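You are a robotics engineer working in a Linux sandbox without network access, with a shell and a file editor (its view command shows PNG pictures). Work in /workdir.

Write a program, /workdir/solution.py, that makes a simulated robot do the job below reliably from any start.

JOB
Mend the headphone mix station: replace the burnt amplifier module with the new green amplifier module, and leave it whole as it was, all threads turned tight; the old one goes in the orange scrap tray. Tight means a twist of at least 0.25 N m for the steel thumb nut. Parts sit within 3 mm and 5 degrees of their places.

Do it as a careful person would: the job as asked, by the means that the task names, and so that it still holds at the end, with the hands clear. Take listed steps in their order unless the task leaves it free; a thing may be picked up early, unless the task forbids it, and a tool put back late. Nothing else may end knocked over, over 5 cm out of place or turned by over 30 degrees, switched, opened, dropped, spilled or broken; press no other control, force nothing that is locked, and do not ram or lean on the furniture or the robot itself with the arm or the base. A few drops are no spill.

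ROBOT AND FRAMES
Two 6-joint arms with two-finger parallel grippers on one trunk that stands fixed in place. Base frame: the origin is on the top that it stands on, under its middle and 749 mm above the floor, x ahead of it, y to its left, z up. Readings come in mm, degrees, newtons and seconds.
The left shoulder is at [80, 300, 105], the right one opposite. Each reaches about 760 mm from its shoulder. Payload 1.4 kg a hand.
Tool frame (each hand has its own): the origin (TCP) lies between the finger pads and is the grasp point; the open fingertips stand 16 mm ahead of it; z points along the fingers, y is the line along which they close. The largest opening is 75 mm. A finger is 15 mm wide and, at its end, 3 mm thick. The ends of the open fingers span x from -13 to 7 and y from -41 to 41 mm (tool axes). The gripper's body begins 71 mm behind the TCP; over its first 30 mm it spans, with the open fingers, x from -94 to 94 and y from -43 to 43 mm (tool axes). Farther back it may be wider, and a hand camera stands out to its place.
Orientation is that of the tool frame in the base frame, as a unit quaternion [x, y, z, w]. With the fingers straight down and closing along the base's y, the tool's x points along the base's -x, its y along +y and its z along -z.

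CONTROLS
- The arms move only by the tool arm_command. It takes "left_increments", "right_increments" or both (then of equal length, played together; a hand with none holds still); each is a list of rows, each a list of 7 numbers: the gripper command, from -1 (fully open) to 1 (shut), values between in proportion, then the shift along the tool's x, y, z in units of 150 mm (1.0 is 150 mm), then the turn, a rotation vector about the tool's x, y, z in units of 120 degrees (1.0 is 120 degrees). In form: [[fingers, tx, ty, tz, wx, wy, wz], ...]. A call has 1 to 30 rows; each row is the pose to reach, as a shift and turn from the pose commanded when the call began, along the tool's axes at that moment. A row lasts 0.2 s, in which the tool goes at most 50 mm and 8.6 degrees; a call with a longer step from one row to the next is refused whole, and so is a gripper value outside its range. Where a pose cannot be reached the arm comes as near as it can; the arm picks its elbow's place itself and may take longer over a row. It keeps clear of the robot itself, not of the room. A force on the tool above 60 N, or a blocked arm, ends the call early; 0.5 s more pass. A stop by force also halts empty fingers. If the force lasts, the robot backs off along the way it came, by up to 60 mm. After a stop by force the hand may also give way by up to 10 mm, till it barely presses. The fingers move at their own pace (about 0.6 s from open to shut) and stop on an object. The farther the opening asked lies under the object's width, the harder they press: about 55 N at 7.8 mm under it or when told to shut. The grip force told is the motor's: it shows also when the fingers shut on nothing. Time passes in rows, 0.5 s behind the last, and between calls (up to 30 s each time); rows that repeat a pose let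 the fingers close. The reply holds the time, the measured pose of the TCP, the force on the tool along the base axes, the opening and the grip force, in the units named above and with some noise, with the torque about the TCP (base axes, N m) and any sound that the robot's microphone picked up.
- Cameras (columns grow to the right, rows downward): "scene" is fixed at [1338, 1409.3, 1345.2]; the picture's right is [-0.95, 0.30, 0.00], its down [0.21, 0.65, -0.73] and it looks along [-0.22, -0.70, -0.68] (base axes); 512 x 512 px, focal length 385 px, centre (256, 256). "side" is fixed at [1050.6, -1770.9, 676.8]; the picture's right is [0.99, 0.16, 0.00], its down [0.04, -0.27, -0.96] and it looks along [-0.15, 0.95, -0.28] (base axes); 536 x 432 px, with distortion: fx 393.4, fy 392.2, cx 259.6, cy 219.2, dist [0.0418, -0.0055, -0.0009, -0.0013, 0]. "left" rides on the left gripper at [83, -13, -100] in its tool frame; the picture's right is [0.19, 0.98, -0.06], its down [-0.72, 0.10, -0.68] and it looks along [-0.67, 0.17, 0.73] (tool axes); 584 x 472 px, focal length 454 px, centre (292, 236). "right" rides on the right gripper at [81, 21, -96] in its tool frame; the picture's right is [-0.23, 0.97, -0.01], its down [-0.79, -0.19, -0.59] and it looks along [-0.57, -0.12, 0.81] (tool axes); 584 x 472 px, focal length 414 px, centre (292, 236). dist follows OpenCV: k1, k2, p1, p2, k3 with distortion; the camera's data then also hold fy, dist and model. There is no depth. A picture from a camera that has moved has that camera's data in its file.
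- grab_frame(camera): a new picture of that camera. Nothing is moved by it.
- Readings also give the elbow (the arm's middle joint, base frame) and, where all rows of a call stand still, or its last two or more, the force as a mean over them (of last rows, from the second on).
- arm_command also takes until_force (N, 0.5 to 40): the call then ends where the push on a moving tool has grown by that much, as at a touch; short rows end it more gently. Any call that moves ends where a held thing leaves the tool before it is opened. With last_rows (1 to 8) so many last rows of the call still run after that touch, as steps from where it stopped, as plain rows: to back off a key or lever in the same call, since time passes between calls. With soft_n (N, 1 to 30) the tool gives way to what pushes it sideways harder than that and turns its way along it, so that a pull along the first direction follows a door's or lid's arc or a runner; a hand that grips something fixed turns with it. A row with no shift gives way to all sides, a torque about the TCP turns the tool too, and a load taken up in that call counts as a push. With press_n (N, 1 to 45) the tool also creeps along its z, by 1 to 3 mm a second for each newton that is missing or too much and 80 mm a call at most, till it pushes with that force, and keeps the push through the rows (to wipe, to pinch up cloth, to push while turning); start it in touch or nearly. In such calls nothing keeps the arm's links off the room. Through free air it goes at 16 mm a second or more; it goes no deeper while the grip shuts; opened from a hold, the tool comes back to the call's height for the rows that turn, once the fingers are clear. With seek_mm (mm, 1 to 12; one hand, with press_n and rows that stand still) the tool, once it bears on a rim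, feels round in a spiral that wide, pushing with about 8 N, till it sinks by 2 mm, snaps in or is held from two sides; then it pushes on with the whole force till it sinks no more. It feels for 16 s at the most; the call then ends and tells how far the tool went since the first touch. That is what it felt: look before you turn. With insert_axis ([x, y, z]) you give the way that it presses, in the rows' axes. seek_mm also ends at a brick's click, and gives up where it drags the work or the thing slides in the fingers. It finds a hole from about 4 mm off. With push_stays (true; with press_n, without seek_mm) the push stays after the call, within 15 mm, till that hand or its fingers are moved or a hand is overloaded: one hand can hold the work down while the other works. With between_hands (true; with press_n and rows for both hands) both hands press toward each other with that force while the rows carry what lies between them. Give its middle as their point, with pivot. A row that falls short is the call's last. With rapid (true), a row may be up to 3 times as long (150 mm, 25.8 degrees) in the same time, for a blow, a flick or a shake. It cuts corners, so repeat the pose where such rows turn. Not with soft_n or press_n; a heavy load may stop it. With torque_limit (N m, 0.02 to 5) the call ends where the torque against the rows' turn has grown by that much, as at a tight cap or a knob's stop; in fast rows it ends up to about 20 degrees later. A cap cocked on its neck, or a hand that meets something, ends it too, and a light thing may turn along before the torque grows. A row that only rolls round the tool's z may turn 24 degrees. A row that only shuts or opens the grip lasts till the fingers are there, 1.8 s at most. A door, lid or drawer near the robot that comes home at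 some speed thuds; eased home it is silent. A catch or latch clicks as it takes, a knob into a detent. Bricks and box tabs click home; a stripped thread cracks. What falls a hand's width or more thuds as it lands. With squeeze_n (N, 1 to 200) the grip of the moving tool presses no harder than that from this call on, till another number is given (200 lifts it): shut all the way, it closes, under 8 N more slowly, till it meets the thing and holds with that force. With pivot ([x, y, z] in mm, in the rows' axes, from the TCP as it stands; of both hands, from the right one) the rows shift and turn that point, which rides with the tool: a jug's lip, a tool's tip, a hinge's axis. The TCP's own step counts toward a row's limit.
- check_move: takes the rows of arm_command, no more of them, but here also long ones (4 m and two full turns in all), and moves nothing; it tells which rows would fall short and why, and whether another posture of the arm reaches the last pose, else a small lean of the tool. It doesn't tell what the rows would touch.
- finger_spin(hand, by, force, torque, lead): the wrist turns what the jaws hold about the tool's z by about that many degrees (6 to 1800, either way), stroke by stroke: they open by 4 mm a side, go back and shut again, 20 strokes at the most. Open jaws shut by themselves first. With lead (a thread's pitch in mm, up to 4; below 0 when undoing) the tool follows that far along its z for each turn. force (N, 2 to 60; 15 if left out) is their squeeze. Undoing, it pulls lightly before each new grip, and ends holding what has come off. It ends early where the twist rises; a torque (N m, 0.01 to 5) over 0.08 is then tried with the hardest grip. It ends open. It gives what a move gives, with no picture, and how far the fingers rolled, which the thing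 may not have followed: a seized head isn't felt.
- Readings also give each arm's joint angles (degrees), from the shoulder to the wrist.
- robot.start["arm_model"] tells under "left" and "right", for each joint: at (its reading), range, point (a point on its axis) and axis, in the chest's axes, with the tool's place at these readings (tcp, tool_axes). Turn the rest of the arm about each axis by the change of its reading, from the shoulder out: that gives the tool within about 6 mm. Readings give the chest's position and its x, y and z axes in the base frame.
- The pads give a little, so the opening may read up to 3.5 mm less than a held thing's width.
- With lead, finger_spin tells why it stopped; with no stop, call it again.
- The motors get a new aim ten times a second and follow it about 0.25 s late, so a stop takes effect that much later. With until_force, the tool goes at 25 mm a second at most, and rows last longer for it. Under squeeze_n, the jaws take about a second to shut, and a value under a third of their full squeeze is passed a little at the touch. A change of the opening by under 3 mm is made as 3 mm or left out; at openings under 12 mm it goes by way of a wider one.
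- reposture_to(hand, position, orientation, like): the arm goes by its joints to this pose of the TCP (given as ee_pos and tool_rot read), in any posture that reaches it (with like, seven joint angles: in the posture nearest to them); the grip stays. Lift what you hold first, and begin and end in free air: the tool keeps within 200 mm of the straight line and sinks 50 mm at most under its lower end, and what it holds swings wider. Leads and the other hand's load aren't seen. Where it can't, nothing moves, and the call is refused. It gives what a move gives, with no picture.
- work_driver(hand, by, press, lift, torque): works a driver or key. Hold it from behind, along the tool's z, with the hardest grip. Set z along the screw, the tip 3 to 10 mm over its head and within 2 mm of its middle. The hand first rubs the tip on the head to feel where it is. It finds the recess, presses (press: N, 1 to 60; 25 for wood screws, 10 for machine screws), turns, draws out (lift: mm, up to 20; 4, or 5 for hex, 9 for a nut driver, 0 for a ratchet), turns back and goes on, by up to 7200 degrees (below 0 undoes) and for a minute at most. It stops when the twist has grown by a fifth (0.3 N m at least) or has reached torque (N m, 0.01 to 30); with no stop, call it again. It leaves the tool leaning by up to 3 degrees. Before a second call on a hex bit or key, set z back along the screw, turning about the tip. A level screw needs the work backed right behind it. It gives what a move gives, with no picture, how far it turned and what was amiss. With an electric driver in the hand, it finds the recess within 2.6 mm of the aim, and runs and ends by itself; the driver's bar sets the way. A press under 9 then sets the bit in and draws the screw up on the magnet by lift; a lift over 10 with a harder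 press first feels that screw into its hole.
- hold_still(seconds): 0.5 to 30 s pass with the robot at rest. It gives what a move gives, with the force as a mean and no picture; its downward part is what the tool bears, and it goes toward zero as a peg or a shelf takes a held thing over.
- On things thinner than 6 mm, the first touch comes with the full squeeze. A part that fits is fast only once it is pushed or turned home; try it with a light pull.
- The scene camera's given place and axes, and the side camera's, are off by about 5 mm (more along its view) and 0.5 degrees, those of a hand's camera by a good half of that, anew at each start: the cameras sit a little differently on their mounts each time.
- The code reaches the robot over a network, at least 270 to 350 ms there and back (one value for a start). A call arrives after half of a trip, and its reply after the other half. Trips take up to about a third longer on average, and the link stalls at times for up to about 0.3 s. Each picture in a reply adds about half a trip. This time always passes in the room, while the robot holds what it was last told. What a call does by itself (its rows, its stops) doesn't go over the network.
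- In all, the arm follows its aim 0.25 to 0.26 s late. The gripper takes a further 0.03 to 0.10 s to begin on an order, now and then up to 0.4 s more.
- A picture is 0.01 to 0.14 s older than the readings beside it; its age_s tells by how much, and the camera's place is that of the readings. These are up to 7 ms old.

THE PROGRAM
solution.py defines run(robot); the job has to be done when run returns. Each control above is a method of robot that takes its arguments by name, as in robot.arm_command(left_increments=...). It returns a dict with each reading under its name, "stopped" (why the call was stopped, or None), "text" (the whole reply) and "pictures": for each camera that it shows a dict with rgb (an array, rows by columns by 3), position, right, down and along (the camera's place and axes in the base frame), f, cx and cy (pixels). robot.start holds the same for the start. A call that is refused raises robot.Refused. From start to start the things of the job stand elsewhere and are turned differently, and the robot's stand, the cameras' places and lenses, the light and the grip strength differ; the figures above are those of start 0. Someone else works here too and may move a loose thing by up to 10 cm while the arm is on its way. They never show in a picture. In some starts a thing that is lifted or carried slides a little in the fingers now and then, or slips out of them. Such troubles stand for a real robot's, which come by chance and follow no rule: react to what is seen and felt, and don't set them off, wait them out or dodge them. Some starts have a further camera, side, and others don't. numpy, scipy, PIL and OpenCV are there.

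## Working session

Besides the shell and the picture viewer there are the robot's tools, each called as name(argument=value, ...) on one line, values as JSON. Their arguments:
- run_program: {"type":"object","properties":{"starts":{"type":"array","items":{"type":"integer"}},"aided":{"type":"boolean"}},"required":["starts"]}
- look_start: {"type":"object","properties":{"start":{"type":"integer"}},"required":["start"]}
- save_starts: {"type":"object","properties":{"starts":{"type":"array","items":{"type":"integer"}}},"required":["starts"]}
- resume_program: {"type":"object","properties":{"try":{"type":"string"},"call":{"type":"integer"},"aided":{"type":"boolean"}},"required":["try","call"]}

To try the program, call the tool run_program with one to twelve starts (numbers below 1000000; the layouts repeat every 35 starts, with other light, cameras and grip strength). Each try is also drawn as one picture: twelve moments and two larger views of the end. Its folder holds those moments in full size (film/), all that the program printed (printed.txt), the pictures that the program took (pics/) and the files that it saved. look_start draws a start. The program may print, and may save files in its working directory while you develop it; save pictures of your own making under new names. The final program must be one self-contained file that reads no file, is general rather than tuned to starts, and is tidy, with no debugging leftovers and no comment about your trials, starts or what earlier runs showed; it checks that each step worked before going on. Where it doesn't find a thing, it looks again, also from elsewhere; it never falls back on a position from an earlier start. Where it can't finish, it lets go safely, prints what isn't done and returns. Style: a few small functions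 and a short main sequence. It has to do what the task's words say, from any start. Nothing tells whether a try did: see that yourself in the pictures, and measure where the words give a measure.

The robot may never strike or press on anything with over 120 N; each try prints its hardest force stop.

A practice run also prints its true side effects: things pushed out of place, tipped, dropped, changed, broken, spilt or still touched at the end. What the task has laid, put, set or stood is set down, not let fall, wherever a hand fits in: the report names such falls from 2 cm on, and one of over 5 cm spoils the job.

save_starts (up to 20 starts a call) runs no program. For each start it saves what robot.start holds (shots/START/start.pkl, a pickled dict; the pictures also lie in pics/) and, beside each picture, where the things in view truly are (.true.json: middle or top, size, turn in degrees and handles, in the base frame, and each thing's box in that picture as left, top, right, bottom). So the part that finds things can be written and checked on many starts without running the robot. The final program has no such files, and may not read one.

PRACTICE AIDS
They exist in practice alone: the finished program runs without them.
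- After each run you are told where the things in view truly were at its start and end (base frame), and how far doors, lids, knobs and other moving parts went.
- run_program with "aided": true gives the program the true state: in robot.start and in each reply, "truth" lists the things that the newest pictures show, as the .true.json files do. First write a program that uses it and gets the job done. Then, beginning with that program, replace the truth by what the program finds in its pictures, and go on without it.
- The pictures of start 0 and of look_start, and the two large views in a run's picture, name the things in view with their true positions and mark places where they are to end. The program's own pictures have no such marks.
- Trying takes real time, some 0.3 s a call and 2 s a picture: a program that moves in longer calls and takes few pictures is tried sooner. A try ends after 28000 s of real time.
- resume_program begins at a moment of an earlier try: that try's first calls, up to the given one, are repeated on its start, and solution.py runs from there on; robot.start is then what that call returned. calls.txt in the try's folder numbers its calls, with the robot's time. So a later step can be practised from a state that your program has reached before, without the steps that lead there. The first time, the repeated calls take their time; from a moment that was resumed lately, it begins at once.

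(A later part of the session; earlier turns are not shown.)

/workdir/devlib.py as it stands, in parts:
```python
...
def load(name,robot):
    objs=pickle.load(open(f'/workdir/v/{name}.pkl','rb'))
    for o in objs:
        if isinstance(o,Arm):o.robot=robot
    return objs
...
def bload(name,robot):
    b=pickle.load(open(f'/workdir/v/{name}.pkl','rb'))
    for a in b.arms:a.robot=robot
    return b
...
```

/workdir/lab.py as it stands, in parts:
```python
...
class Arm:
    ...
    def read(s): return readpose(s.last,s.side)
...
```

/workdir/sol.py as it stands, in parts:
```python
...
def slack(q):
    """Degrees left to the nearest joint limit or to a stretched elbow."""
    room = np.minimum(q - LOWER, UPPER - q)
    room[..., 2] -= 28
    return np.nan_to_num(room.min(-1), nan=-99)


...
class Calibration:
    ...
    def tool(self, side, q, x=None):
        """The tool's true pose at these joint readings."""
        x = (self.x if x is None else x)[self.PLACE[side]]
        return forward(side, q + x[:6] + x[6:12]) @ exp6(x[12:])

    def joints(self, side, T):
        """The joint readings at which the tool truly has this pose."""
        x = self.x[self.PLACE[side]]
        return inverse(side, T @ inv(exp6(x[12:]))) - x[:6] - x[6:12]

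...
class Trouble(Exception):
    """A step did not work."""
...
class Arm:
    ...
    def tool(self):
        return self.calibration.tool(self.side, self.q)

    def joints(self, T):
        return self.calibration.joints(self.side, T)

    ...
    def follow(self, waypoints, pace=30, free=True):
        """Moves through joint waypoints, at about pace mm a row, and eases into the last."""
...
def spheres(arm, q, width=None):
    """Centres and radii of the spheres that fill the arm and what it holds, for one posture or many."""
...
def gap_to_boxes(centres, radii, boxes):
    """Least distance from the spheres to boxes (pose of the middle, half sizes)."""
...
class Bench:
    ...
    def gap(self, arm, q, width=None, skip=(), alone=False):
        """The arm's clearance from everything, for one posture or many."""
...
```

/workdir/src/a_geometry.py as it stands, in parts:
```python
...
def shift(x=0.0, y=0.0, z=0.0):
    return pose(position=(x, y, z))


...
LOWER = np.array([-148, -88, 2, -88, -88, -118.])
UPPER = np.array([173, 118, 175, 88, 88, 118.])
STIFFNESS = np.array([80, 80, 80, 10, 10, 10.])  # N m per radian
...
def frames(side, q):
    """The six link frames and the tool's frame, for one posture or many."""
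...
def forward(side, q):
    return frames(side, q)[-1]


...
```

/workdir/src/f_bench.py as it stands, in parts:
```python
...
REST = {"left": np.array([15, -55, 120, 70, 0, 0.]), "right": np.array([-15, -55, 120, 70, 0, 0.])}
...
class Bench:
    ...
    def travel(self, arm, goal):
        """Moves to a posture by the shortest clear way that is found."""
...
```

```bash
cd /workdir && cat src/f_bench.py; echo ------; cat devlib.py; echo ------; cat solution.py; echo -----; cat dev.py; echo ----; cat build.py; cat plan_test.py
```

```text
# ------------------------------------------------------------------ planning

REST = {"left": np.array([15, -55, 120, 70, 0, 0.]), "right": np.array([-15, -55, 120, 70, 0, 0.])}
POLE = (shift(20, 0, 400), np.array([45, 45, 400]))
WEIGHT, HOLD = 13, 26  # of the station, and the push that holds it down
HOLD_POINTS = [(x, y, 0) for s in (-1, 1) for x, y in ((100 * s, 3), (75 * s, 3), (52 * s, 3), (52 * s, 26), (104 * s, -10))]
HOLD_POINTS += [(x, 21, 20) for x in (-21, 0, 21)]


def upright(T, half):
    """The box of these half sizes that stands on a pose."""
    return T @ shift(z=half[2]), np.array(half, float)


def pointing(swing, pitch, roll):
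    """Tool orientation: straight down, rolled, then pitched outward in the direction swing."""
    return turn(2, swing) @ turn(1, -np.asarray(pitch)) @ turn(2, roll) @ DOWN


def grid(*axes):
    return np.array(list(itertools.product(*axes)), float).T


class Bench:
    """What is known of the table and the things on it, and the arms' ways among them."""

    def __init__(self, robot):
        self.calibration = Calibration()
        self.arms = left, right = [Arm(robot, side, self.calibration) for side in SHOULDER]
        left.other, right.other = right, left
        self.knobs, self.nuts, self.closed = set(SHAFTS), {0, 1}, True
        self.things = {}
        self.random = np.random.default_rng(0)

    @property
    def station(self):
        return self.calibration.landmark("station")

    @property
    def table(self):
        return self.station[2, 3] - PLATE_TOP

    def boxes(self, skip=()):
        S = self.station
        boxes = {"pole": POLE, "case": upright(S @ shift(z=-PLATE_TOP), (110, 65, PLATE_TOP / 2))}
        if self.closed:
            boxes["meter"] = upright(S @ shift(0, 26), (30, 15, 10))
        for name, at in SHAFTS.items():
            boxes[name] = upright(S @ shift(*at), (10.5, 10.5, 11.5) if name in self.knobs else (3, 3, 8))
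        for k, at in enumerate(STUDS):
            boxes[k] = upright(S @ shift(*at), (12, 12, 7.5) if k in self.nuts else (3, 3, 7.5))
        boxes.update(self.things)
        return [box for name, box in boxes.items() if name not in skip]

    def gap(self, arm, q, width=None, skip=(), alone=False):
        """The arm's clearance from everything, for one posture or many."""
        centres, radii = spheres(arm, q, width)
        gap = gap_to_boxes(centres, radii, self.boxes(skip))
        if "table" not in skip:
            gap = np.minimum(gap, (centres[..., 2] - radii).min(-1) - self.table)
        if not alone:
            gap = np.minimum(gap, gap_to_spheres(centres, radii, *spheres(arm.other, arm.other.q)) - 4)
        return np.nan_to_num(gap, nan=-99)

    def path_gap(self, arm, path):
        """The least clearance on a path; less is asked near its ends, where the arm is slow."""
        legs = [np.linspace(a, b, int(np.abs(b - a).max() / 1.5) + 2)[1:] for a, b in itertools.pairwise(path)]
        q = np.vstack([path[0], *legs])
        gap = self.gap(arm, q)
        wanted = np.full(len(q), 18.)
        for end in (0, -1):
            wanted = np.minimum(wanted, gap[end] - 1.5 + .8 * np.abs(q - q[end]).max(1))
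        return (gap - wanted).min()

    def travel(self, arm, goal):
        """Moves to a posture by the shortest clear way that is found."""
        ends = arm.calibration.tool(arm.side, np.array([arm.q, goal]))
        paths = [[arm.q, goal]]
        for k in range(400):
            rise, spread = 12 + k % 10 * 12, min(k // 10 * 4, 80)
            vias = [arm.joints(shift(*self.random.normal(0, spread, 2), rise) @ T) for T in ends]
            vias = [np.where(slack(v) > 0, v, q + (0, -rise / 8, 0, 0, 0, 0)) for v, q in zip(vias, (arm.q, goal))]
            middle = [(vias[0] + vias[1]) / 2 + self.random.normal((0, -spread / 5, 0, 0, 0, 0), spread / 5)][:k // 10]
            paths.append([arm.q, vias[0], *middle, vias[1], goal])
        for path in paths:
            if min([slack(q) for q in path[1:-1]], default=1) > 0 and self.path_gap(arm, path) > 0:
                return arm.follow(path[1:])
        raise Trouble(f"the {arm.side} arm finds no clear way")

    def rest(self, arm):
        if np.abs(arm.q - REST[arm.side]).max() > 5:
            self.travel(arm, REST[arm.side])

    def ease(self, arm, poses, width, skip=(), rise=35):
        """How comfortably the arm takes these poses and rises from them; below 0 it cannot."""
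        low, high = arm.joints(poses), arm.joints(shift(z=rise) @ poses)
        room = np.minimum(slack(low), slack(high)) - 2
        ok = np.flatnonzero(room > 0)
        gap = np.full(len(poses), -99.)
        gap[ok] = np.minimum(*(self.gap(arm, q[ok], width, skip, alone=True) for q in (low, high)))
        return np.where(gap > 0, np.minimum(room, 12) + np.minimum(gap, 4), -99)

    def plan_hold(self, arm, grasps, merits, at, points, width):
        """Chooses one of the arm's grasps and a posture in which the other hand holds the station down."""
        holder, S = arm.other, self.station
        points = np.array(points, float)
        tips = [WEIGHT * edge + HOLD * (edge - s * points[:, k]) for k, edge in enumerate((105, 60)) for s in (-1, 1)]
        levers = [edge - s * at[k] for k, edge in enumerate((105, 60)) for s in (-1, 1)]
        bearable = np.min(np.array(tips).T / levers, 1)
        index, swing, pitch, roll = grid(range(len(points)), (-50, -25, 0, 25, 50), (0, 12, 22, 32, 42), range(-100, 101, 25))
        index = index.astype(int)
        places = apply(S, points[index])
        away = places - SHOULDER[holder.side]
        poses = pointing(np.degrees(np.arctan2(away[:, 1], away[:, 0])) + swing, pitch, roll)
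        poses[:, :3, 3] = places - TIP * poses[:, :3, 2] + np.outer(np.abs(poses[:, 2, 0]) * 6.5, (0, 0, 1))
        ease = self.ease(holder, shift(z=6) @ poses, 0, rise=20)
        q = holder.joints(poses)
        wrist = frames(holder.side, q)[3][:, :3, 3]
        bend = HOLD * np.degrees(norm((wrist - places)[:, :2]) / 1e4 + 1e-2)
        merit = ease / 2 + np.minimum(bearable[index], 24) * 2 - np.maximum(bend - 22, 0) * 2 - (points[index, 2] > 0) * 3
        ok = np.flatnonzero((ease > 0) & (bend < 36))
        ok = ok[np.argsort(-merit[ok])[:700]]
        if not len(ok):
            return -999, None, None
        hold = spheres(holder, q[ok], 0)
        best = -999, None, None
        for grasp, worth in zip(grasps, merits):
            swept = [spheres(arm, arm.joints(shift(z=rise) @ grasp), width) for rise in (0, 35)]
            gap = np.minimum(*(gap_to_spheres(*hold, *balls) for balls in swept))
            total = merit[ok] + worth + np.minimum(gap, 25) - 100 * (gap < 8)
            if total.max() > best[0]:
                best = total.max(), grasp, poses[ok[total.argmax()]]
                self.why = gap[total.argmax()], bend[ok[total.argmax()]], bearable[index[ok[total.argmax()]]], points[index[ok[total.argmax()]]], pitch[ok[total.argmax()]]
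        return best


------
import sys;sys.path.insert(0,'/workdir')
from sol import *
import pickle,os
from dev import Rec,loadrec
np.set_printoptions(suppress=True,precision=2,linewidth=220)
def hand(az=0,pitch=0,roll=0,p=(0,0,0)): return shift(*p)@turn(2,az)@turn(1,-pitch)@turn(2,roll)@DOWN
def sh(a,t,S=None,r=None):
    T=a.tool if S is None else inv(S)@a.tool
    print(t,T[:3,3],log6(T@DOWN)[3:],'F',a.force,'w',a.width,*([(r['stopped'] or '')[:110],[l for l in r['text'].split('\n') if not l.startswith(('left_','right_','chest','t:','stops so','stopped in')) and 'joints allow' not in l] or ''] if r else []))
def sight(a,model,wide=False,name='station'):
    v=a.look();T=a.calibration.landmark(name);best=None
    for rot in((-4,0,4) if wide else (0,)):
        for dz in((-8,0,8) if wide else (0,)):
            r=v.slide(model,v.camera@exp6([0,0,dz,0,0,rot])@inv(v.camera)@T,90 if wide else 21)
            if best is None or r[0]>best[0]:best=r
    m=v.fit(model,best[1],[10,10,10,5,5,5],(12,8,6,4,3,3))
    if m.share>.5: a.calibration.update(a.side,a.q,name,inv(a.tool)@m.T,m.information)
    if m.share<.7 or wide: print('sight',round(m.share,2),m.count,log6(inv(T)@m.T))
    return a.calibration.landmark(name)
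def setup(robot):
    c=Calibration();L,R=Arm(robot,'left',c),Arm(robot,'right',c);L.other,R.other=R,L
    return c,L,R
def save(name,*objs):
    rs=[o.robot for o in objs if isinstance(o,Arm)]
    for o in objs:
        if isinstance(o,Arm):o.robot=None
    pickle.dump(objs,open(f'/workdir/v/{name}.pkl','wb'))
    for o in objs:
        if isinstance(o,Arm):o.robot=rs[0]
    print('saved',name,'at call',rs[0].count)
def load(name,robot):
    objs=pickle.load(open(f'/workdir/v/{name}.pkl','rb'))
    for o in objs:
        if isinstance(o,Arm):o.robot=robot
    return objs
def bsave(name,b):
    r=b.arms[0].robot
    for a in b.arms:a.robot=None
    pickle.dump(b,open(f'/workdir/v/{name}.pkl','wb'))
    for a in b.arms:a.robot=r
    print('saved',name,'at call',r.count)
def bload(name,robot):
    b=pickle.load(open(f'/workdir/v/{name}.pkl','rb'))
    for a in b.arms:a.robot=robot
    return b
def hold(b,H):
    pass
class Replay:
    "feeds n recorded replies, then goes live"
    def __init__(s,robot,fn,n):
        s._r=robot;s._rec=loadrec(fn);s.start=s._rec[0][2];s._n=n;s._i=0;s.Refused=robot.Refused
    def __getattr__(s,n):
        def g(**k):
            if s._i<s._n:
                s._i+=1;m,kk,r=s._rec[s._i];assert m==n,(s._i,m,n);return r
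            return getattr(s._r,n)(**k)
        return g
------
import sys,os; sys.path.insert(0,'/workdir')
from devlib import *
def run(robot):
    robot=Rec(robot);robot.count=157;b=bload('white',robot);L,R=b.arms;g,H=b.tmp;S=b.station;name='white';spot=(400,-200)
    G=lambda z:b.station@shift(z=z)@g
    up=shift(z=26)@H
    b.travel(L,L.joints(up));L.straight(shift(z=-5)@H,free=False);qh=L.q;sh(L,'touch',H@DOWN)
    r=L.push(HOLD,qh,TIP);sh(L,'push',H@DOWN,r)
    q=R.q;z0=R.tool[2,3]
    for f in (15,19,23,27):
        r=R.push(-f,q,0,True);sh(R,f,S,r)
        if R.tool[2,3]>z0+12 or r['stopped']:break
    R.straight(G(30));b.knobs.discard(name);R.load=np.array([[0,0,9,13.]])
    L.push(0,qh);L.straight(up);b.rest(L)
    P=shift(*spot,b.table+20)@turn(2,0)@DOWN
    b.travel(R,R.joints(shift(z=25)@P));R.straight(shift(z=-5)@P,free=False);sh(R,'set',P@DOWN)
    R.follow([R.q]);R.grip(34);R.load=None;b.notes[name]=(g,R.tool);R.straight(shift(z=30)@P);R.look()
    b.things[name]=upright(shift(*spot,b.table),(11,11,11))
    bsave('knobs_off',b)
    for k,at in enumerate(STUDS):
        M=plate_edges(b.knobs,b.nuts)
        G=lambda z:b.station@shift(*at)@shift(z=22+z)@turn(2,-85)@DOWN
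        b.travel(R,R.joints(G(25)));S=sight(R,M);R.straight(G(0));S=sight(R,M);R.settle(G(0));sh(R,'nut',S@shift(*at))
        bsave('nut',b)
        for i in range(2):
            r=R.call('finger_spin',hand='right',by=-720,force=40,lead=-1);R.lose_command();sh(R,'spin',S@shift(*at),r);R.look()
        break
-----
import numpy as np, cv2, pickle
from scipy.spatial.transform import Rotation as Rot
DOWN=np.array([[-1.,0,0],[0,1,0],[0,0,-1]])
def rz(d): return Rot.from_euler('z',d,degrees=True).as_matrix()
def ry(d): return Rot.from_euler('y',d,degrees=True).as_matrix()
def rx(d): return Rot.from_euler('x',d,degrees=True).as_matrix()
def ori(yaw=0,pitch=0,roll=0):
    "yaw about base z, pitch outward, roll about the tool's own axis (seen from above ccw)"
    return rz(yaw)@ry(-pitch)@rz(roll)@DOWN
class Kin:
    def __init__(s,model,chest):
        s.at=np.array(model['at']);s.rng=np.array(model['range']);s.pt=np.array(model['point'])+chest;s.ax=np.array(model['axis'])
        s.tcp=np.array(model['tcp'])+chest;s.R0=np.array(model['tool_axes']).T
        s.J=[0,1,3,4,5,6]
    def fk(s,q):
        R=np.eye(3);t=np.zeros(3);axs=[];pts=[]
        for i in s.J:
            a=s.ax[i]/np.linalg.norm(s.ax[i])
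            axs.append(R@a);pts.append(R@s.pt[i]+t)
            Ri=cv2.Rodrigues(a*np.radians(q[i]-s.at[i]))[0]
            t=t+R@(s.pt[i]-Ri@s.pt[i]);R=R@Ri
        return R@s.tcp+t,R@s.R0,np.array(axs),np.array(pts)
    def ik(s,p,R,q0=None):
        az=np.degrees(np.arctan2(p[1]-s.pt[0][1],p[0]-s.pt[0][0]))*s.ax[0][2]
        q=np.array([az,20,0,90,60,90,0.]) if q0 is None else np.array(q0,float)
        for it in range(60):
            pp,RR,axs,pts=s.fk(q)
            e=np.r_[p-pp,200*Rot.from_matrix(R@RR.T).as_rotvec()]
            if np.linalg.norm(e)<0.05:break
            Jm=np.vstack([np.cross(axs,pp-pts).T,200*axs.T])
            dq=np.degrees(np.linalg.solve(Jm.T@Jm+100*np.eye(6),Jm.T@e))
            q[s.J]+=dq*min(1,25/np.abs(dq).max())
        m=np.minimum(q-s.rng[:,0],s.rng[:,1]-q)[s.J]
        return q,np.linalg.norm(e),m.min()
class Arm:
    def __init__(s,robot,side):
        s.r=robot;s.side=side;s.last=robot.start;s.g=-1.0
        if 'arm_model' in robot.start: s.kin=Kin(robot.start['arm_model'][side],np.array(robot.start['chest position']))
    @property
    def p(s): return np.array(s.last[s.side+'_ee_pos'])
    @property
    def R(s): return Rot.from_quat(s.last[s.side+'_tool_rot']).as_matrix()
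    def rows(s,rows,**k):
        s.last=s.r.arm_command(**{s.side+'_increments':rows},**k);return s.last
    def delta(s,dp,rv=(0,0,0),step=30,astep=7,hold=1,**k):
        dp=np.array(dp,float);rv=np.array(rv,float)
        n=max(1,int(np.ceil(max(np.linalg.norm(dp)/step,np.linalg.norm(rv)/astep))))
        rows=[[s.g,*(dp*f/150),*(rv*f/120)] for f in [(i+1)/n for i in range(n)]+[1]*hold]
        return s.rows([[float(x) for x in r] for r in rows[:30]],**k)
    def go(s,p,R=None,**k):
        R=s.R if R is None else R
        return s.delta(s.R.T@(np.array(p)-s.p),np.degrees(Rot.from_matrix(s.R.T@R).as_rotvec()),**k)
    def pic(s,name=None):
        r=s.r.grab_frame(camera=s.side); s.last=r if s.side+'_ee_pos' in r else s.last
        return r
class Rec:
    "records all calls"
    def __init__(s,robot,name='rec.pkl'):
        s.count=0;s._r=robot;s.start=robot.start;s.Refused=robot.Refused;s._f=open(name,'wb');pickle.dump(('start',{},dict(robot.start)),s._f);s._f.flush()
    def __getattr__(s,n):
        f=getattr(s._r,n)
        def g(**k):
            r=f(**k);s.count+=1;pickle.dump((n,k,dict(r)),s._f);s._f.flush();return r
        return g
def loadrec(fn):
    out=[]
    with open(fn,'rb') as f:
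        while True:
            try: out.append(pickle.load(f))
            except EOFError: return out
----
import glob
open('/workdir/sol.py','w').write(''.join(open(f).read() for f in sorted(glob.glob('/workdir/src/*.py'))).rstrip()+'\n')
from devlib import *
import tab2,time
class Fake:
    def __init__(s,n): s.start=pickle.load(open(f'/workdir/shots/{n}/start.pkl','rb'))
def bench(n,D):
    b=Bench(Fake(n));t=D['mix station case'];b.calibration.loosen('station',[0]*4,level(*(np.array(t['centre'])+[0,0,14]),t['yaw']));return b
if __name__=='__main__':
  print(forward('left',REST['left']))
  for n,D in tab2.layouts().items():
    if n not in(0,5,13,49,16,20,23,29,26):continue
    b=bench(n,D);out=[];t0=time.time()
    for name,at in SHAFTS.items():
        res=[]
        for arm in b.arms:
            yaw,pitch=grid(range(0,360,15),(0,-12,12,-25,25))
            G=b.station@shift(*at)@turn(2,yaw)@shift(z=9)@turn(1,pitch)@shift(z=11)@DOWN
            m=b.ease(arm,G,32,skip=[name]);m=np.where(m>0,m-np.abs(pitch)/2,-99);k=np.argsort(-m)[:14];k=k[m[k]>-50]
            if len(k):
                r=b.plan_hold(arm,G[k],m[k],at,HOLD_POINTS,32)
                if r[1] is not None:res.append((round(r[0]),arm.side[0],round(tilt_of(r[1]@DOWN)),*[np.round(x).astype(int).tolist() for x in b.why]))
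        out.append(max(res));b.knobs.discard(name)
    print(n,round(time.time()-t0),*out,sep='\n   ')
```

View /workdir/start0/pics/000_scene.png

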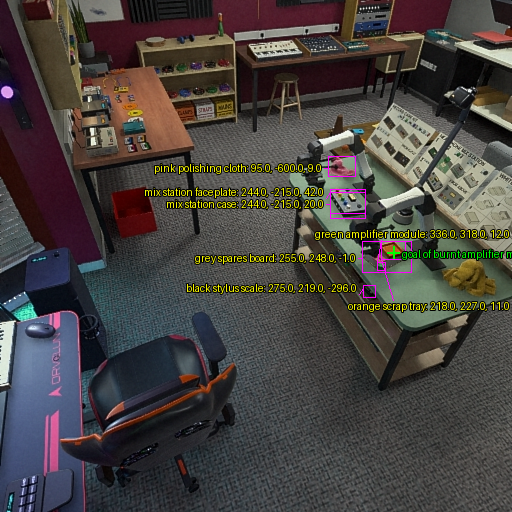

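```bash
cd /workdir && ls runs runs/015* runs/014_start0 | head -80; cat m.py; cat tab2.py; ls shots/0 shots/0/pics; cat shots/0/pics/*scene.true.json | head -c 3000
```

```text
runs:
002_start1
004_start1
005_start1
006_start1
007_start1
008_start1
009_start0
010_start0
011_start0
011_start2
011_start4
011_start8
012_start0
013_start0
014_start0
015_start0

runs/014_start0:
calls.txt
film
film.png
pics
printed.txt
rec.pkl
solution.py

runs/015_start0:
calls.txt
film
film.png
pics
printed.txt
rec.pkl
solution.py
import sys,cv2,numpy as np,os
def mont(out,files,n=None,scale=1):
    ims=[cv2.imread(f) if isinstance(f,str) else f for f in files]
    if scale!=1: ims=[cv2.resize(i,None,fx=scale,fy=scale,interpolation=cv2.INTER_CUBIC if scale>1 else cv2.INTER_AREA) for i in ims]
    h=max(i.shape[0] for i in ims); w=max(i.shape[1] for i in ims)
    n=n or (3 if len(ims)>4 else min(2,len(ims)))
    o=np.zeros((h*((len(ims)+n-1)//n),w*n,3),np.uint8)
    for k,i in enumerate(ims):
        i=i.copy()
        if isinstance(files[k],str): cv2.putText(i,files[k][-30:-4],(5,14),0,0.45,(0,255,255),1)
        o[k//n*h:k//n*h+i.shape[0],k%n*w:k%n*w+i.shape[1]]=i
    cv2.imwrite(out,o)
if __name__=='__main__':
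    mont(sys.argv[1],sys.argv[2:],int(os.environ.get('N',0)) or None,float(os.environ.get('S',1)))
import json,glob,os,pickle
def layouts():
  out={}
  for s in sorted(int(x) for x in os.listdir('shots')):
    D={}
    for f in glob.glob(f'shots/{s}/pics/*.true.json'):
        for t in json.load(open(f))['things']:
            if 'centre' in t: D[t['name']]=t
    if D: out[s]=D
  return out
if __name__=='__main__':
  for s,D in layouts().items():
    def g(n):
        t=D.get(n)
        if not t: return '-'
        return '%d,%d,%d'%tuple(t['centre'])+' y%d'%(t.get('yaw') or 0)+(' t%d'%t['tilt'] if t.get('tilt') else '')
    print(s,'| S',g('mix station case'),'| M',g('green amplifier module'),'| T',g('orange scrap tray'),'| B',g('grey spares board'))
shots/0:
pics
start.pkl

shots/0/pics:
000_left.json
000_left.png
000_left.true.json
000_right.json
000_right.png
000_right.true.json
000_scene.json
000_scene.png
000_scene.true.json
000_side.json
000_side.png
000_side.true.json
{"time_s": 0.0, "things": [{"name": "mix station case", "centre": [244.0, -215.0, 20.0], "size": [220.0, 130.0, 58.0], "yaw": 85.0, "tilt": 0, "foot_top_z": [-9.0, 49.0], "box": [330, 192, 365, 218]}, {"name": "mix station faceplate", "centre": [244.0, -215.0, 42.0], "size": [220.0, 130.0, 23.0], "yaw": 85.0, "tilt": 0, "foot_top_z": [31.0, 54.0], "box": [330, 189, 365, 213]}, {"name": "green amplifier module", "centre": [336.0, 318.0, 12.0], "size": [30.0, 30.0, 24.0], "yaw": 138.0, "tilt": 0, "foot_top_z": [0.0, 24.0], "box": [377, 262, 385, 270]}, {"name": "steel thumb nut", "centre": [203.0, -298.0, 41.0], "size": [24.0, 24.0, 15.0], "yaw": 85.0, "tilt": 0, "foot_top_z": [34.0, 49.0]}, {"name": "steel thumb nut", "centre": [218.0, -127.0, 41.0], "size": [24.0, 24.0, 15.0], "yaw": 85.0, "tilt": 0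, "foot_top_z": [34.0, 49.0]}, {"name": "red level knob", "centre": [269.0, -302.0, 46.0], "size": [23.0, 23.0, 22.0], "yaw": 85.0, "tilt": 0, "foot_top_z": [35.0, 57.0]}, {"name": "yellow level knob", "centre": [273.0, -260.0, 46.0], "size": [23.0, 23.0, 22.0], "yaw": 85.0, "tilt": 0, "foot_top_z": [35.0, 57.0]}, {"name": "green level knob", "centre": [276.0, -218.0, 46.0], "size": [23.0, 23.0, 22.0], "yaw": 85.0, "tilt": 0, "foot_top_z": [35.0, 57.0]}, {"name": "blue level knob", "centre": [280.0, -176.0, 46.0], "size": [23.0, 23.0, 22.0], "yaw": 85.0, "tilt": 0, "foot_top_z": [35.0, 57.0]}, {"name": "white level knob", "centre": [283.0, -134.0, 46.0], "size": [23.0, 23.0, 22.0], "yaw": 85.0, "tilt": 0, "foot_top_z": [35.0, 57.0]}, {"name": "orange scrap tray", "top": [218.0, 227.0, 4.0], "size": [80.0, 80.0], "yaw": -89.0}, {"name": "grey spares board", "centre": [255.0, 248.0, -1.0], "size": [130.0, 220.0, 16.0], "yaw": 105.0, "tilt": 0, "foot_top_z": [-9.0, 7.0], "box": [362, 241, 411, 272]}, {"name": "orange scrap tray", "centre": [218.0, 227.0, 11.0], "size": [90.0, 90.0, 22.0], "yaw": -89.0, "tilt": 0, "foot_top_z": [0.0, 22.0], "box": [381, 241, 405, 259]}, {"name": "blue album cassette", "centre": [237.0, -356.0, -272.0], "size": [109.0, 17.0, 70.0], "yaw": -172.0, "tilt": 0, "foot_top_z": [-307.0, -237.0]}, {"name": "black stylus scale", "centre": [275.0, 219.0, -296.0], "size": [66.0, 36.0, 22.0], "yaw": 98.0, "tilt": 0, "foot_top_z": [-307.0, -285.0], "box": [363, 285, 375, 297]}, {"name": "pink polishing cloth", "centre": [95.0, -600.0, 9.0], "corners": [[192.0, -581.0, -9.0], [72.0, -485.0, 6.0], [3.0, -545.0, -9.0], [110.0, -711.0, -8.0]], "top_z": 47.0, "own_corners": [[110.0, -711.0, -8.0], [89.0, -618.0, -9.0], [3.0, -545.0, -9.0], [192.0, -581.0, -9.0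]], "lies_open": 0.32, "box": [328, 156, 355, 176]}]}
```

View /workdir/runs/015_start0/film.png

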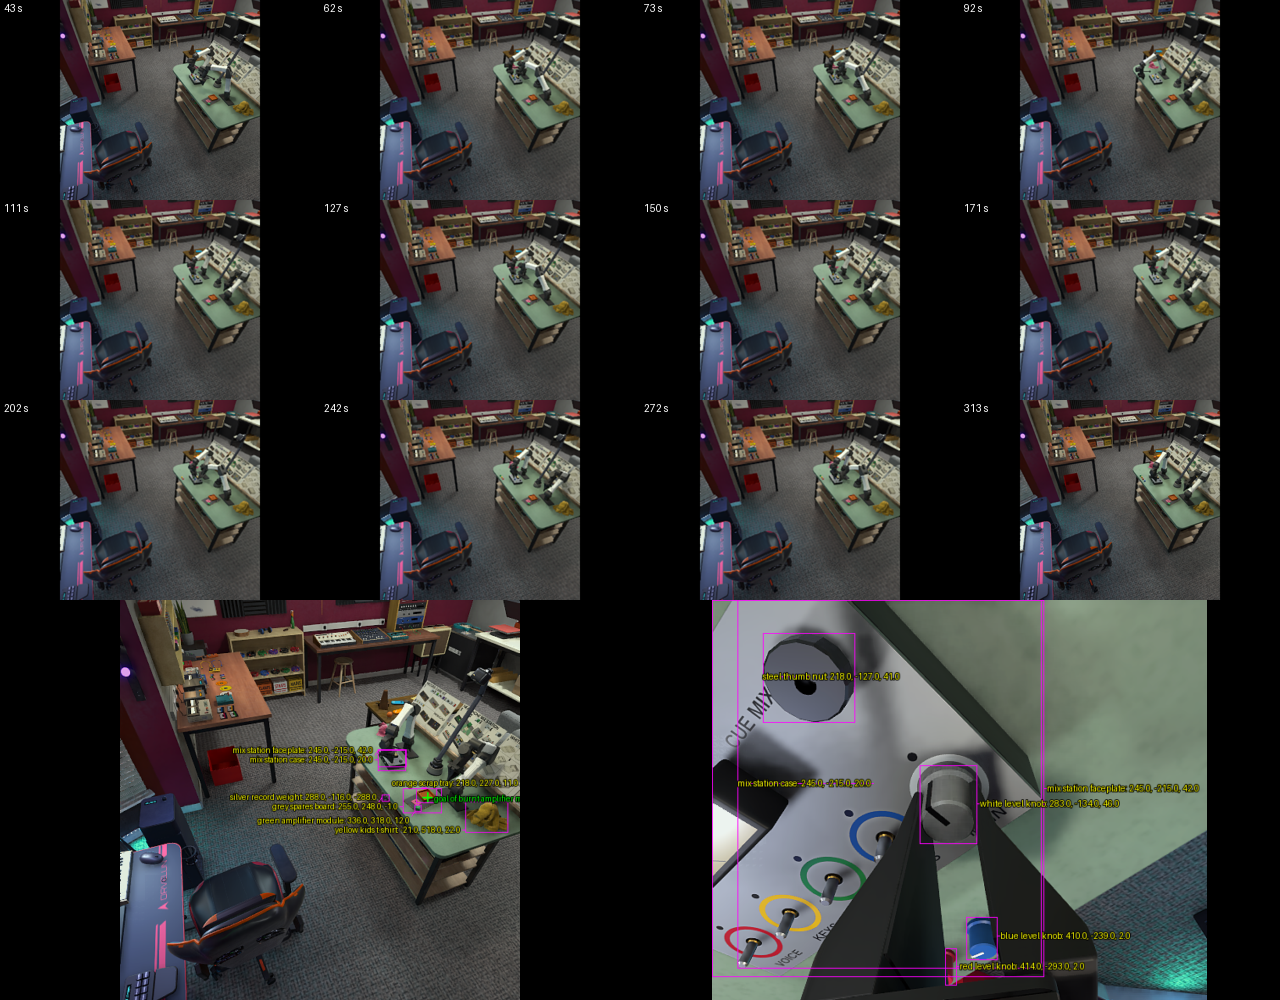

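```bash
cd /workdir && cat runs/015_start0/printed.txt | tail -20; ls runs/014_start0/pics | tail; python tab2.py; python - <<'E'
import pickle
s=pickle.load(open('shots/0/start.pkl','rb'))
print(s['arm_model']['right'])
E
```

```text
Traceback (most recent call last):
  File "solution.py", line 7, in run
    b.travel(L,L.joints(up));L.straight(shift(z=-5)@H,free=False);qh=L.q;sh(L,'touch',H@DOWN)
    ~~~~~~~~^^^^^^^^^^^^^^^^
  File "/workdir/sol.py", line 735, in travel
    raise Trouble(f"the {arm.side} arm finds no clear way")
sol.Trouble: the left arm finds no clear way
179_right.json
179_right.png
186_right.json
186_right.png
189_right.json
189_right.png
192_right.json
192_right.png
194_right.json
194_right.png
0 | S 244,-215,20 y85 | M 336,318,12 y138 | T 218,227,11 y-89 | B 255,248,-1 y105
1 | S 301,-195,21 y-93 | M 22,-535,7 y157 t40 | T 206,-527,12 y15 | B 146,-541,0 y-84
2 | S 261,-26,28 y89 | M 408,167,11 y72 | T 218,222,19 y174 | B 281,229,7 y90
3 | S 295,-134,23 y121 | M 396,252,15 y-133 | T 256,215,14 y105 | B 305,215,2 y86
4 | S 327,-43,23 y89 | M 362,171,6 y97 | T 237,220,14 y180 | B 268,232,2 y106
5 | S 339,-200,26 y58 | M 424,338,9 y-111 | T 295,280,17 y-109 | B 313,250,5 y87
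6 | S 236,-84,22 y125 | M 381,285,14 y14 | T 227,240,13 y89 | B 282,259,1 y98
7 | S 234,-207,25 y-100 | M 98,-580,8 y-177 | T 215,-442,16 y56 | B 170,-486,4 y-88
8 | S 289,-7,23 y113 | M 432,220,15 y58 | T 274,225,14 y12 | B 327,235,2 y86
9 | S 279,-213,22 y-74 | M 37,-467,13 y89 t21 | T 172,-488,13 y-87 | B 130,-492,1 y-86
10 | S 222,-127,23 y-61 | M 140,-596,15 y-54 | T 219,-557,14 y93 | B 169,-543,2 y-88
11 | S 301,-166,22 y-136 | M 107,-544,14 y-74 t21 | T 175,-571,13 y90 | B 125,-571,1 y-90
12 | S 353,22,25 y75 | M 456,228,8 y-144 t21 | T 277,242,16 y82 | B 323,243,4 y82
13 | S 169,25,22 y93 | M - | T 255,286,13 y17 | B 287,277,1 y69
15 | S 218,-105,23 y54 | M 462,218,15 y140 | T 324,285,14 y178 | B 366,278,2 y85
16 | S 373,98,23 y97 | M 421,309,15 y63 | T 285,385,14 y95 | B 332,368,2 y90
17 | S 339,34,22 y44 | M 384,312,14 y-95 | T 248,278,13 y168 | B 300,267,1 y83
18 | S 322,-180,20 y78 | M 288,340,3 y163 t21 | T 198,199,11 y-33 | B 253,246,-1 y102
19 | S 203,-107,27 y92 | M 337,286,19 y16 | T 210,237,18 y101 | B 254,232,6 y93
20 | S 279,-217,20 y-53 | M 81,-523,11 y-140 t21 | T 156,-486,11 y109 | B 113,-483,-1 y-88
21 | S 220,16,23 y70 | M 352,240,15 y-105 | T 215,257,14 y-18 | B 264,278,2 y96
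22 | S 345,-164,20 y49 | M 479,233,12 y-128 | T 360,211,11 y-35 | B 386,182,-1 y87
23 | S 247,-193,27 y-103 | M 53,-606,10 y91 t21 | T 268,-525,18 y159 | B 183,-539,6 y-88
24 | S 291,-98,27 y-22 | M 38,-502,19 y128 | T 165,-577,18 y-77 | B 125,-564,6 y-94
25 | S 192,-7,28 y101 | M 419,303,11 y-13 | T 307,224,19 y160 | B 371,216,7 y67
26 | S 343,-46,27 y23 | M 394,331,19 y-6 | T 279,329,18 y87 | B 319,281,6 y90
27 | S 339,-16,21 y88 | M 452,258,4 y91 | T 276,342,12 y172 | B 334,335,0 y94
28 | S 240,-113,24 y26 | M 354,258,18 y-89 | T 273,270,15 y10 | B 299,257,3 y91
29 | S 213,-89,28 y-179 | M 326,299,20 y137 | T 252,254,19 y-87 | B 294,243,7 y85
30 | S 207,-13,27 y21 | M 382,188,19 y-79 | T 227,233,18 y127 | B 277,230,6 y86
31 | S 316,-1,29 y132 | M 349,314,21 y178 | T 287,245,20 y102 | B 332,258,8 y96
32 | S 263,-39,27 y20 | M 381,265,19 y-9 | T 272,239,18 y-57 | B 321,231,6 y80
33 | S 201,-33,28 y-147 | M 97,-494,21 y22 t5 | T 248,-474,19 y94 | B 189,-469,7 y-87
34 | S 324,-1,22 y84 | M 300,256,14 y116 | T 223,211,13 y-169 | B 265,211,1 y79
35 | S 244,-215,20 y85 | M 336,318,12 y138 | T 218,227,11 y-89 | B 255,248,-1 y105
36 | S 301,-195,21 y-93 | M 14,-528,7 y-22 t90 | T 206,-527,12 y15 | B 146,-541,0 y-84
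49 | S 403,-17,21 y55 | M 423,359,13 y-134 t21 | T 270,219,12 y-142 | B 355,294,0 y104
{'at': [0.58, 26.02, 0.0, 74.03, 80.86, 89.47, 0.69], 'range': [[-148.0, 173.0], [-88.0, 118.0], [0.0, 0.0], [2.0, 175.0], [-88.0, 88.0], [2.0, 178.0], [-118.0, 118.0]], 'point': [[60.0, -300.0, -40.9], [80.0, -299.8, 0.0], [80.0, -299.8, 0.0], [195.8, -298.6, 237.3], [447.5, -296.1, 253.6], [485.8, -295.7, 179.0], [445.8, -295.8, 144.3]], 'axis': [[0.0, 0.0, 1.0], [-0.01, 1.0, 0.0], [0.0, 0.0, 0.0], [-0.01, 1.0, 0.0], [-0.01, 1.0, 0.0], [-0.9998, -0.01, 0.0159], [-0.016, 0.0091, -0.9998]], 'slides': [False, False, False, False, False, False, False], 'tcp': [399.7, -294.5, 14.1], 'tool_axes': [[-0.9999, 0.0019, 0.016], [0.0021, 1.0, 0.0091], [-0.016, 0.0091, -0.9998]]}
```

```bash
cd /workdir && python - <<'E'
import re
p='src/f_bench.py';s=open(p).read()
s=s.replace('''REST = {"left": np.array([15, -55, 120, 70, 0, 0.]), "right": np.array([-15, -55, 120, 70, 0, 0.])}
POLE = (shift(20, 0, 400), np.array([45, 45, 400]))''','''REST = {"left": np.array([15, -30, 110, 70, 0, 0.]), "right": np.array([-15, -30, 110, 70, 0, 0.])}
FIXTURES = {"foot": (shift(0, 0, 50), np.array([55, 55, 70])), "pole": (shift(-30, 0, 400), np.array([45, 20, 400]))}''')
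s=s.replace('''boxes = {"pole": POLE, "case"''','''boxes = {**FIXTURES, "case"''')
open(p,'w').write(s)
p='src/a_geometry.py';s=open(p).read()
s=s.replace("UPPER = np.array([173,","UPPER = np.array([148,")
open(p,'w').write(s)
E
python build.py; python - <<'E'
import sys;sys.path.insert(0,'/workdir')
from devlib import *
class F: 
    count=0
b=bload('white',F());L,R=b.arms;g,H=b.tmp
print(forward('left',REST['left']), frames('left',REST['left'])[2][:3,3])
L.follow=lambda p:print(np.array(p))
b.travel(L,L.joints(shift(z=26)@H))
print(b.notes.keys())
E
```

```text
[[ -0.84  -0.26   0.48 254.04]
 [ -0.22   0.97   0.13 351.99]
 [ -0.5    0.    -0.87 205.18]
 [  0.     0.     0.     1.  ]] [-48.18 271.01 333.63]Traceback (most recent call last):
  File "<stdin>", line 8, in <module>
  File "/workdir/sol.py", line 735, in travel
    raise Trouble(f"the {arm.side} arm finds no clear way")
sol.Trouble: the left arm finds no clear way
```

```bash
cd /workdir && python - <<'E'
import sys;sys.path.insert(0,'/workdir')
from devlib import *
class F: 
    count=0
b=bload('white',F());L,R=b.arms;g,H=b.tmp
goal=L.joints(shift(z=26)@H);print(L.q,goal,H,b.things.keys(),L.width,L.load)
for q in np.linspace(L.q,goal,12):
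    c,r=spheres(L,q)
    print(q,b.gap(L,q),b.gap(L,q,alone=True),gap_to_boxes(c,r,FIXTURES.values()),L.calibration.tool('left',q)[:3,3])
E
```

```text
[ 15.04 -54.51 119.27  70.66   0.07  -0.02] [-80.04  39.01  67.92  48.98 -35.63  -7.4 ] [[  -0.2     0.75    0.63  227.15]
 [   0.88    0.42   -0.22 -165.38]
 [  -0.43    0.51   -0.74   48.4 ]
 [   0.      0.      0.      1.  ]] dict_keys(['red', 'yellow', 'green', 'blue']) 0.0 None
[ 15.04 -54.51 119.27  70.66   0.07  -0.02] 209.4872555408632 209.4872555408632 211.27379716922522 [196.96 336.33 214.98]
[  6.4  -46.01 114.6   68.69  -3.18  -0.69] 220.9697929123501 220.9697929123501 235.13676794832435 [228.85 326.8  226.66]
[ -2.25 -37.51 109.93  66.72  -6.42  -1.36] 228.30122480582708 228.30122480582708 247.44323103603801 [263.04 308.05 234.15]
[-10.89 -29.   105.27  64.75  -9.67  -2.03] 231.0261169131375 231.0261169131375 248.32527722497173 [296.68 278.99 237.  ]
[-19.53 -20.5  100.6   62.78 -12.91  -2.7 ] 228.79102320452228 228.79102320452228 242.86523337369448 [326.61 239.42 234.84]
[-28.18 -12.    95.93  60.81 -16.16  -3.38] 221.35382225661215 221.35382225661215 231.17872281452532 [349.64 190.11 227.43]
[-36.82  -3.5   91.26  58.84 -19.4   -4.05] 180.6487243687555 208.59058051317015 213.61358567817274 [362.81 132.8  214.65]
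[-45.46   5.    86.59  56.86 -22.65  -4.72] 110.90943585752905 190.49978367117455 190.7915947994675 [363.72  70.05 196.5 ]
[-54.11  13.5   81.93  54.89 -25.89  -5.39] 40.4351324635724 163.28573581790644 163.28573581790644 [350.74   5.13 173.1 ]
[-62.75  22.01  77.26  52.92 -29.14  -6.06] -1.056466393582376 110.72665527016389 128.9796664742311 [323.22 -58.27 144.68]
[-71.39  30.51  72.59  50.95 -32.38  -6.73] -26.323001556417182 42.79863007951407 91.53761713825574 [ 281.53 -116.32  111.62]
[-80.04  39.01  67.92  48.98 -35.63  -7.4 ] 12.39589800277065 20.03374407710723 53.60859185385772 [ 227.15 -165.38   74.4 ]
```

```bash
cd /workdir && python - <<'E'
p='src/f_bench.py';s=open(p).read()
old=s[s.index("    def path_gap"):s.index("    def rest")]
new='''    def is_clear(self, arm, path, margin):
        """Whether a path keeps the margin; less is asked near its ends, where the arm is slow."""
        legs = [np.linspace(a, b, int(np.abs(b - a).max() / 1.5) + 2)[1:] for a, b in itertools.pairwise(path)]
        q = np.vstack([path[0], *legs])
        wanted = np.full(len(q), float(margin))
        for end, gap in zip(q[[0, -1]], self.gap(arm, q[[0, -1]])):
            wanted = np.minimum(wanted, gap - 1.5 + .8 * np.abs(q - end).max(1))
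        return all((self.gap(arm, q[k::4]) > wanted[k::4]).all() for k in range(min(4, len(q))))

    def paths(self, arm, goal):
        """Ways to a posture, from the direct one to ever wider detours, each with the margin asked of it."""
        ends = np.array([arm.q, goal])
        yield ends, 18
        for k in range(300):
            rise, spread, vias = 12 + k % 10 * 12, min(k // 10 * 4, 70), []
            for q, T in zip(ends, arm.calibration.tool(arm.side, ends)):
                back = self.random.uniform(0, 1) * (k >= 10)
                via = arm.joints(shift(*self.random.normal(0, spread, 2), rise * (1 - back)) @ T @ shift(z=-rise * back))
                vias.append(via if slack(via) > 0 else q + (0, -rise / 8, 0, 0, 0, 0))
            middle = np.mean(vias, 0) + self.random.normal((0, -spread / 5, 0, 0, 0, 0), spread / 5)
            yield np.array([ends[0], vias[0], *[middle] * (k >= 20), vias[1], goal]), max(18 - k // 20, 9)

    def travel(self, arm, goal):
        """Moves to a posture by the first clear way that is found."""
        for path, margin in self.paths(arm, goal):
            if np.all(slack(path[1:-1]) > 0) and self.is_clear(arm, path, margin):
                return arm.follow(path[1:])
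        raise Trouble(f"the {arm.side} arm finds no clear way")

'''
s=s.replace(old,new);open(p,'w').write(s)
E
python build.py; time python - <<'E'
import sys;sys.path.insert(0,'/workdir')
from devlib import *
class F: 
    count=0
b=bload('white',F());L,R=b.arms;g,H=b.tmp
L.follow=lambda p:print(np.array(p),forward('left',np.array(p))[:,:3,3])
b.travel(L,L.joints(shift(z=26)@H))
E
```

```text
[[-39.53 -36.26 108.8   77.73 -33.78 -45.82]
 [-88.88  11.56  81.37  48.79 -50.97 -28.03]
 [-80.04  36.01  67.92  48.98 -35.63  -7.4 ]
 [-80.04  39.01  67.92  48.98 -35.63  -7.4 ]] [[ 230.85  244.87  233.9 ]
 [ 184.15 -108.48  234.1 ]
 [ 234.82 -162.05  108.78]
 [ 234.74 -161.62   84.43]]
real	0m1.853s
user	0m1.360s
sys	0m0.205s
```

resume_program(try="runs/014_start0", call=157)

```text
start 0: the program ran to its end; ended at 378 s after 34 calls; force stops 0; side effects: none; picture: runs/016_start0/film.png
truly, at the start (base frame, mm): mix station case middle [244.0, -215.0, 20.0], turned 85.0 degrees; mix station faceplate middle [244.0, -215.0, 42.0], turned 85.0 degrees; green amplifier module middle [336.0, 318.0, 12.0], turned 138.0 degrees; steel thumb nut middle [203.0, -298.0, 41.0], turned 85.0 degrees; steel thumb nut middle [218.0, -127.0, 41.0], turned 85.0 degrees; red level knob middle [269.0, -302.0, 46.0], turned 85.0 degrees; yellow level knob middle [273.0, -260.0, 46.0], turned 85.0 degrees; green level knob middle [276.0, -218.0, 46.0], turned 85.0 degrees; blue level knob middle [280.0, -176.0, 46.0], turned 85.0 degrees; white level knob middle [283.0, -134.0, 46.0], turned 85.0 degrees; orange scrap tray top [218.0, 227.0, 4.0], turned -89.0 degrees; grey spares board middle [255.0, 248.0, -1.0], turned 105.0 degrees; orange scrap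 tray middle [218.0, 227.0, 11.0], turned -89.0 degrees; blue album cassette middle [237.0, -356.0, -272.0], turned -172.0 degrees; black stylus scale middle [275.0, 219.0, -296.0], turned 98.0 degrees; pink polishing cloth middle [95.0, -600.0, 9.0], its own corners [[110.0, -711.0, -8.0], [89.0, -618.0, -9.0], [3.0, -545.0, -9.0], [192.0, -581.0, -9.0]], 32% lying open
truly, at the end (base frame, mm): mix station case middle [314.0, -221.0, 20.0], turned 60.0 degrees; mix station faceplate middle [314.0, -221.0, 42.0], turned 60.0 degrees; green amplifier module middle [336.0, 318.0, 12.0], turned 138.0 degrees; steel thumb nut middle [241.0, -278.0, 41.0], turned 60.0 degrees; steel thumb nut middle [328.0, -130.0, 41.0], turned 60.0 degrees; red level knob middle [414.0, -293.0, 2.0], turned 91.0 degrees; yellow level knob middle [413.0, -339.0, 2.0], turned -178.0 degrees; green level knob middle [416.0, -389.0, 2.0], turned -178.0 degrees; blue level knob middle [410.0, -239.0, 2.0], turned 169.0 degrees; white level knob middle [384.0, -165.0, 46.0], turned 60.0 degrees; orange scrap tray top [218.0, 227.0, 4.0], turned -89.0 degrees; grey spares board middle [255.0, 248.0, -1.0], turned 105.0 degrees; orange scrap tray middle [218.0, 227.0, 11.0], turned -89.0 degrees; yellow kids t-shirt middle [-21.0, 518.0, 22.0], its own corners (two of the hem, then the upper outer ends) [[58.0, 526.0, -8.0], [-13.0, 515.0, -8.0], [-74.0, 615.0, -8.0], [37.0, 444.0, -8.0]], the middle of its top edge [-105.0, 537.0, -5.0], 20% lying open; pink polishing cloth middle [95.0, -600.0, 9.0], its own corners [[110.0, -711.0, -8.0], [89.0, -618.0, -9.0], [3.0, -545.0, -9.0], [192.0, -581.0, -9.0]], 32% lying open; blue album cassette middle [237.0, -356.0, -272.0], turned -172.0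 degrees
touch [-9.76 -8.   33.69] [ 5.57 -2.55 10.73] F [-0.7  4.7 -0.7] w 0.0
push [-27.69 -38.76  40.2 ] [ 4.91  0.06 16.04] F [ 1.5  5.4 13.8] w 0.0  ["left hand out of reach, approached as far as the arm can: row 6 (row 6: the arm would meet the robot's body; short by 7.0 mm and 1.0 degrees)"]
15 [ 81.54 -31.99  24.07] [  -0.03    0.62 -120.15] F [ -2.4   2.  -16.8] w 19.9  
19 [ 81.5  -30.76  26.83] [   0.28    0.93 -120.15] F [ -3.5   1.7 -15.1] w 19.9  
23 [ 81.34 -28.65  30.29] [   0.81    0.85 -120.16] F [ -2.2   3.6 -18.4] w 19.9  
27 [ 81.17 -27.48  33.5 ] [   0.91    0.74 -120.16] F [ -3.    1.6 -19.4] w 20.2  
set [-18.3  19.5  41.9] [ 5.3   2.44 -0.85] F [-2.2  7.3 26.5] w 20.4
saved knobs_off at call 177
sight 0.09 25 [-12.08  -4.73   8.85   1.99  -0.2   -0.02]
sight 0.1 25 [-11.16  -3.08  11.35   2.17  -0.79  -0.23]
nut [-7.67 -4.16 39.09] [ -2.15   1.17 -84.44] F [-1.1  0.   1.8] w 33.6
saved nut at call 187
spin [-7.75 -3.97 39.09] [ -2.06   1.09 -84.56] F [ 0.9 -0.6  0.5] w 0.0 the jaws are shut, and hold nothing ['fingers rolled: 0.0', 'strokes: 0', 'stopped: the jaws are shut, and hold nothing']
spin [-7.75 -3.97 39.09] [ -2.05   1.08 -84.56] F [0.3 0.5 0.5] w 0.0 the jaws are shut, and hold nothing ['fingers rolled: 0.0', 'strokes: 0', 'stopped: the jaws are shut, and hold nothing']
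```

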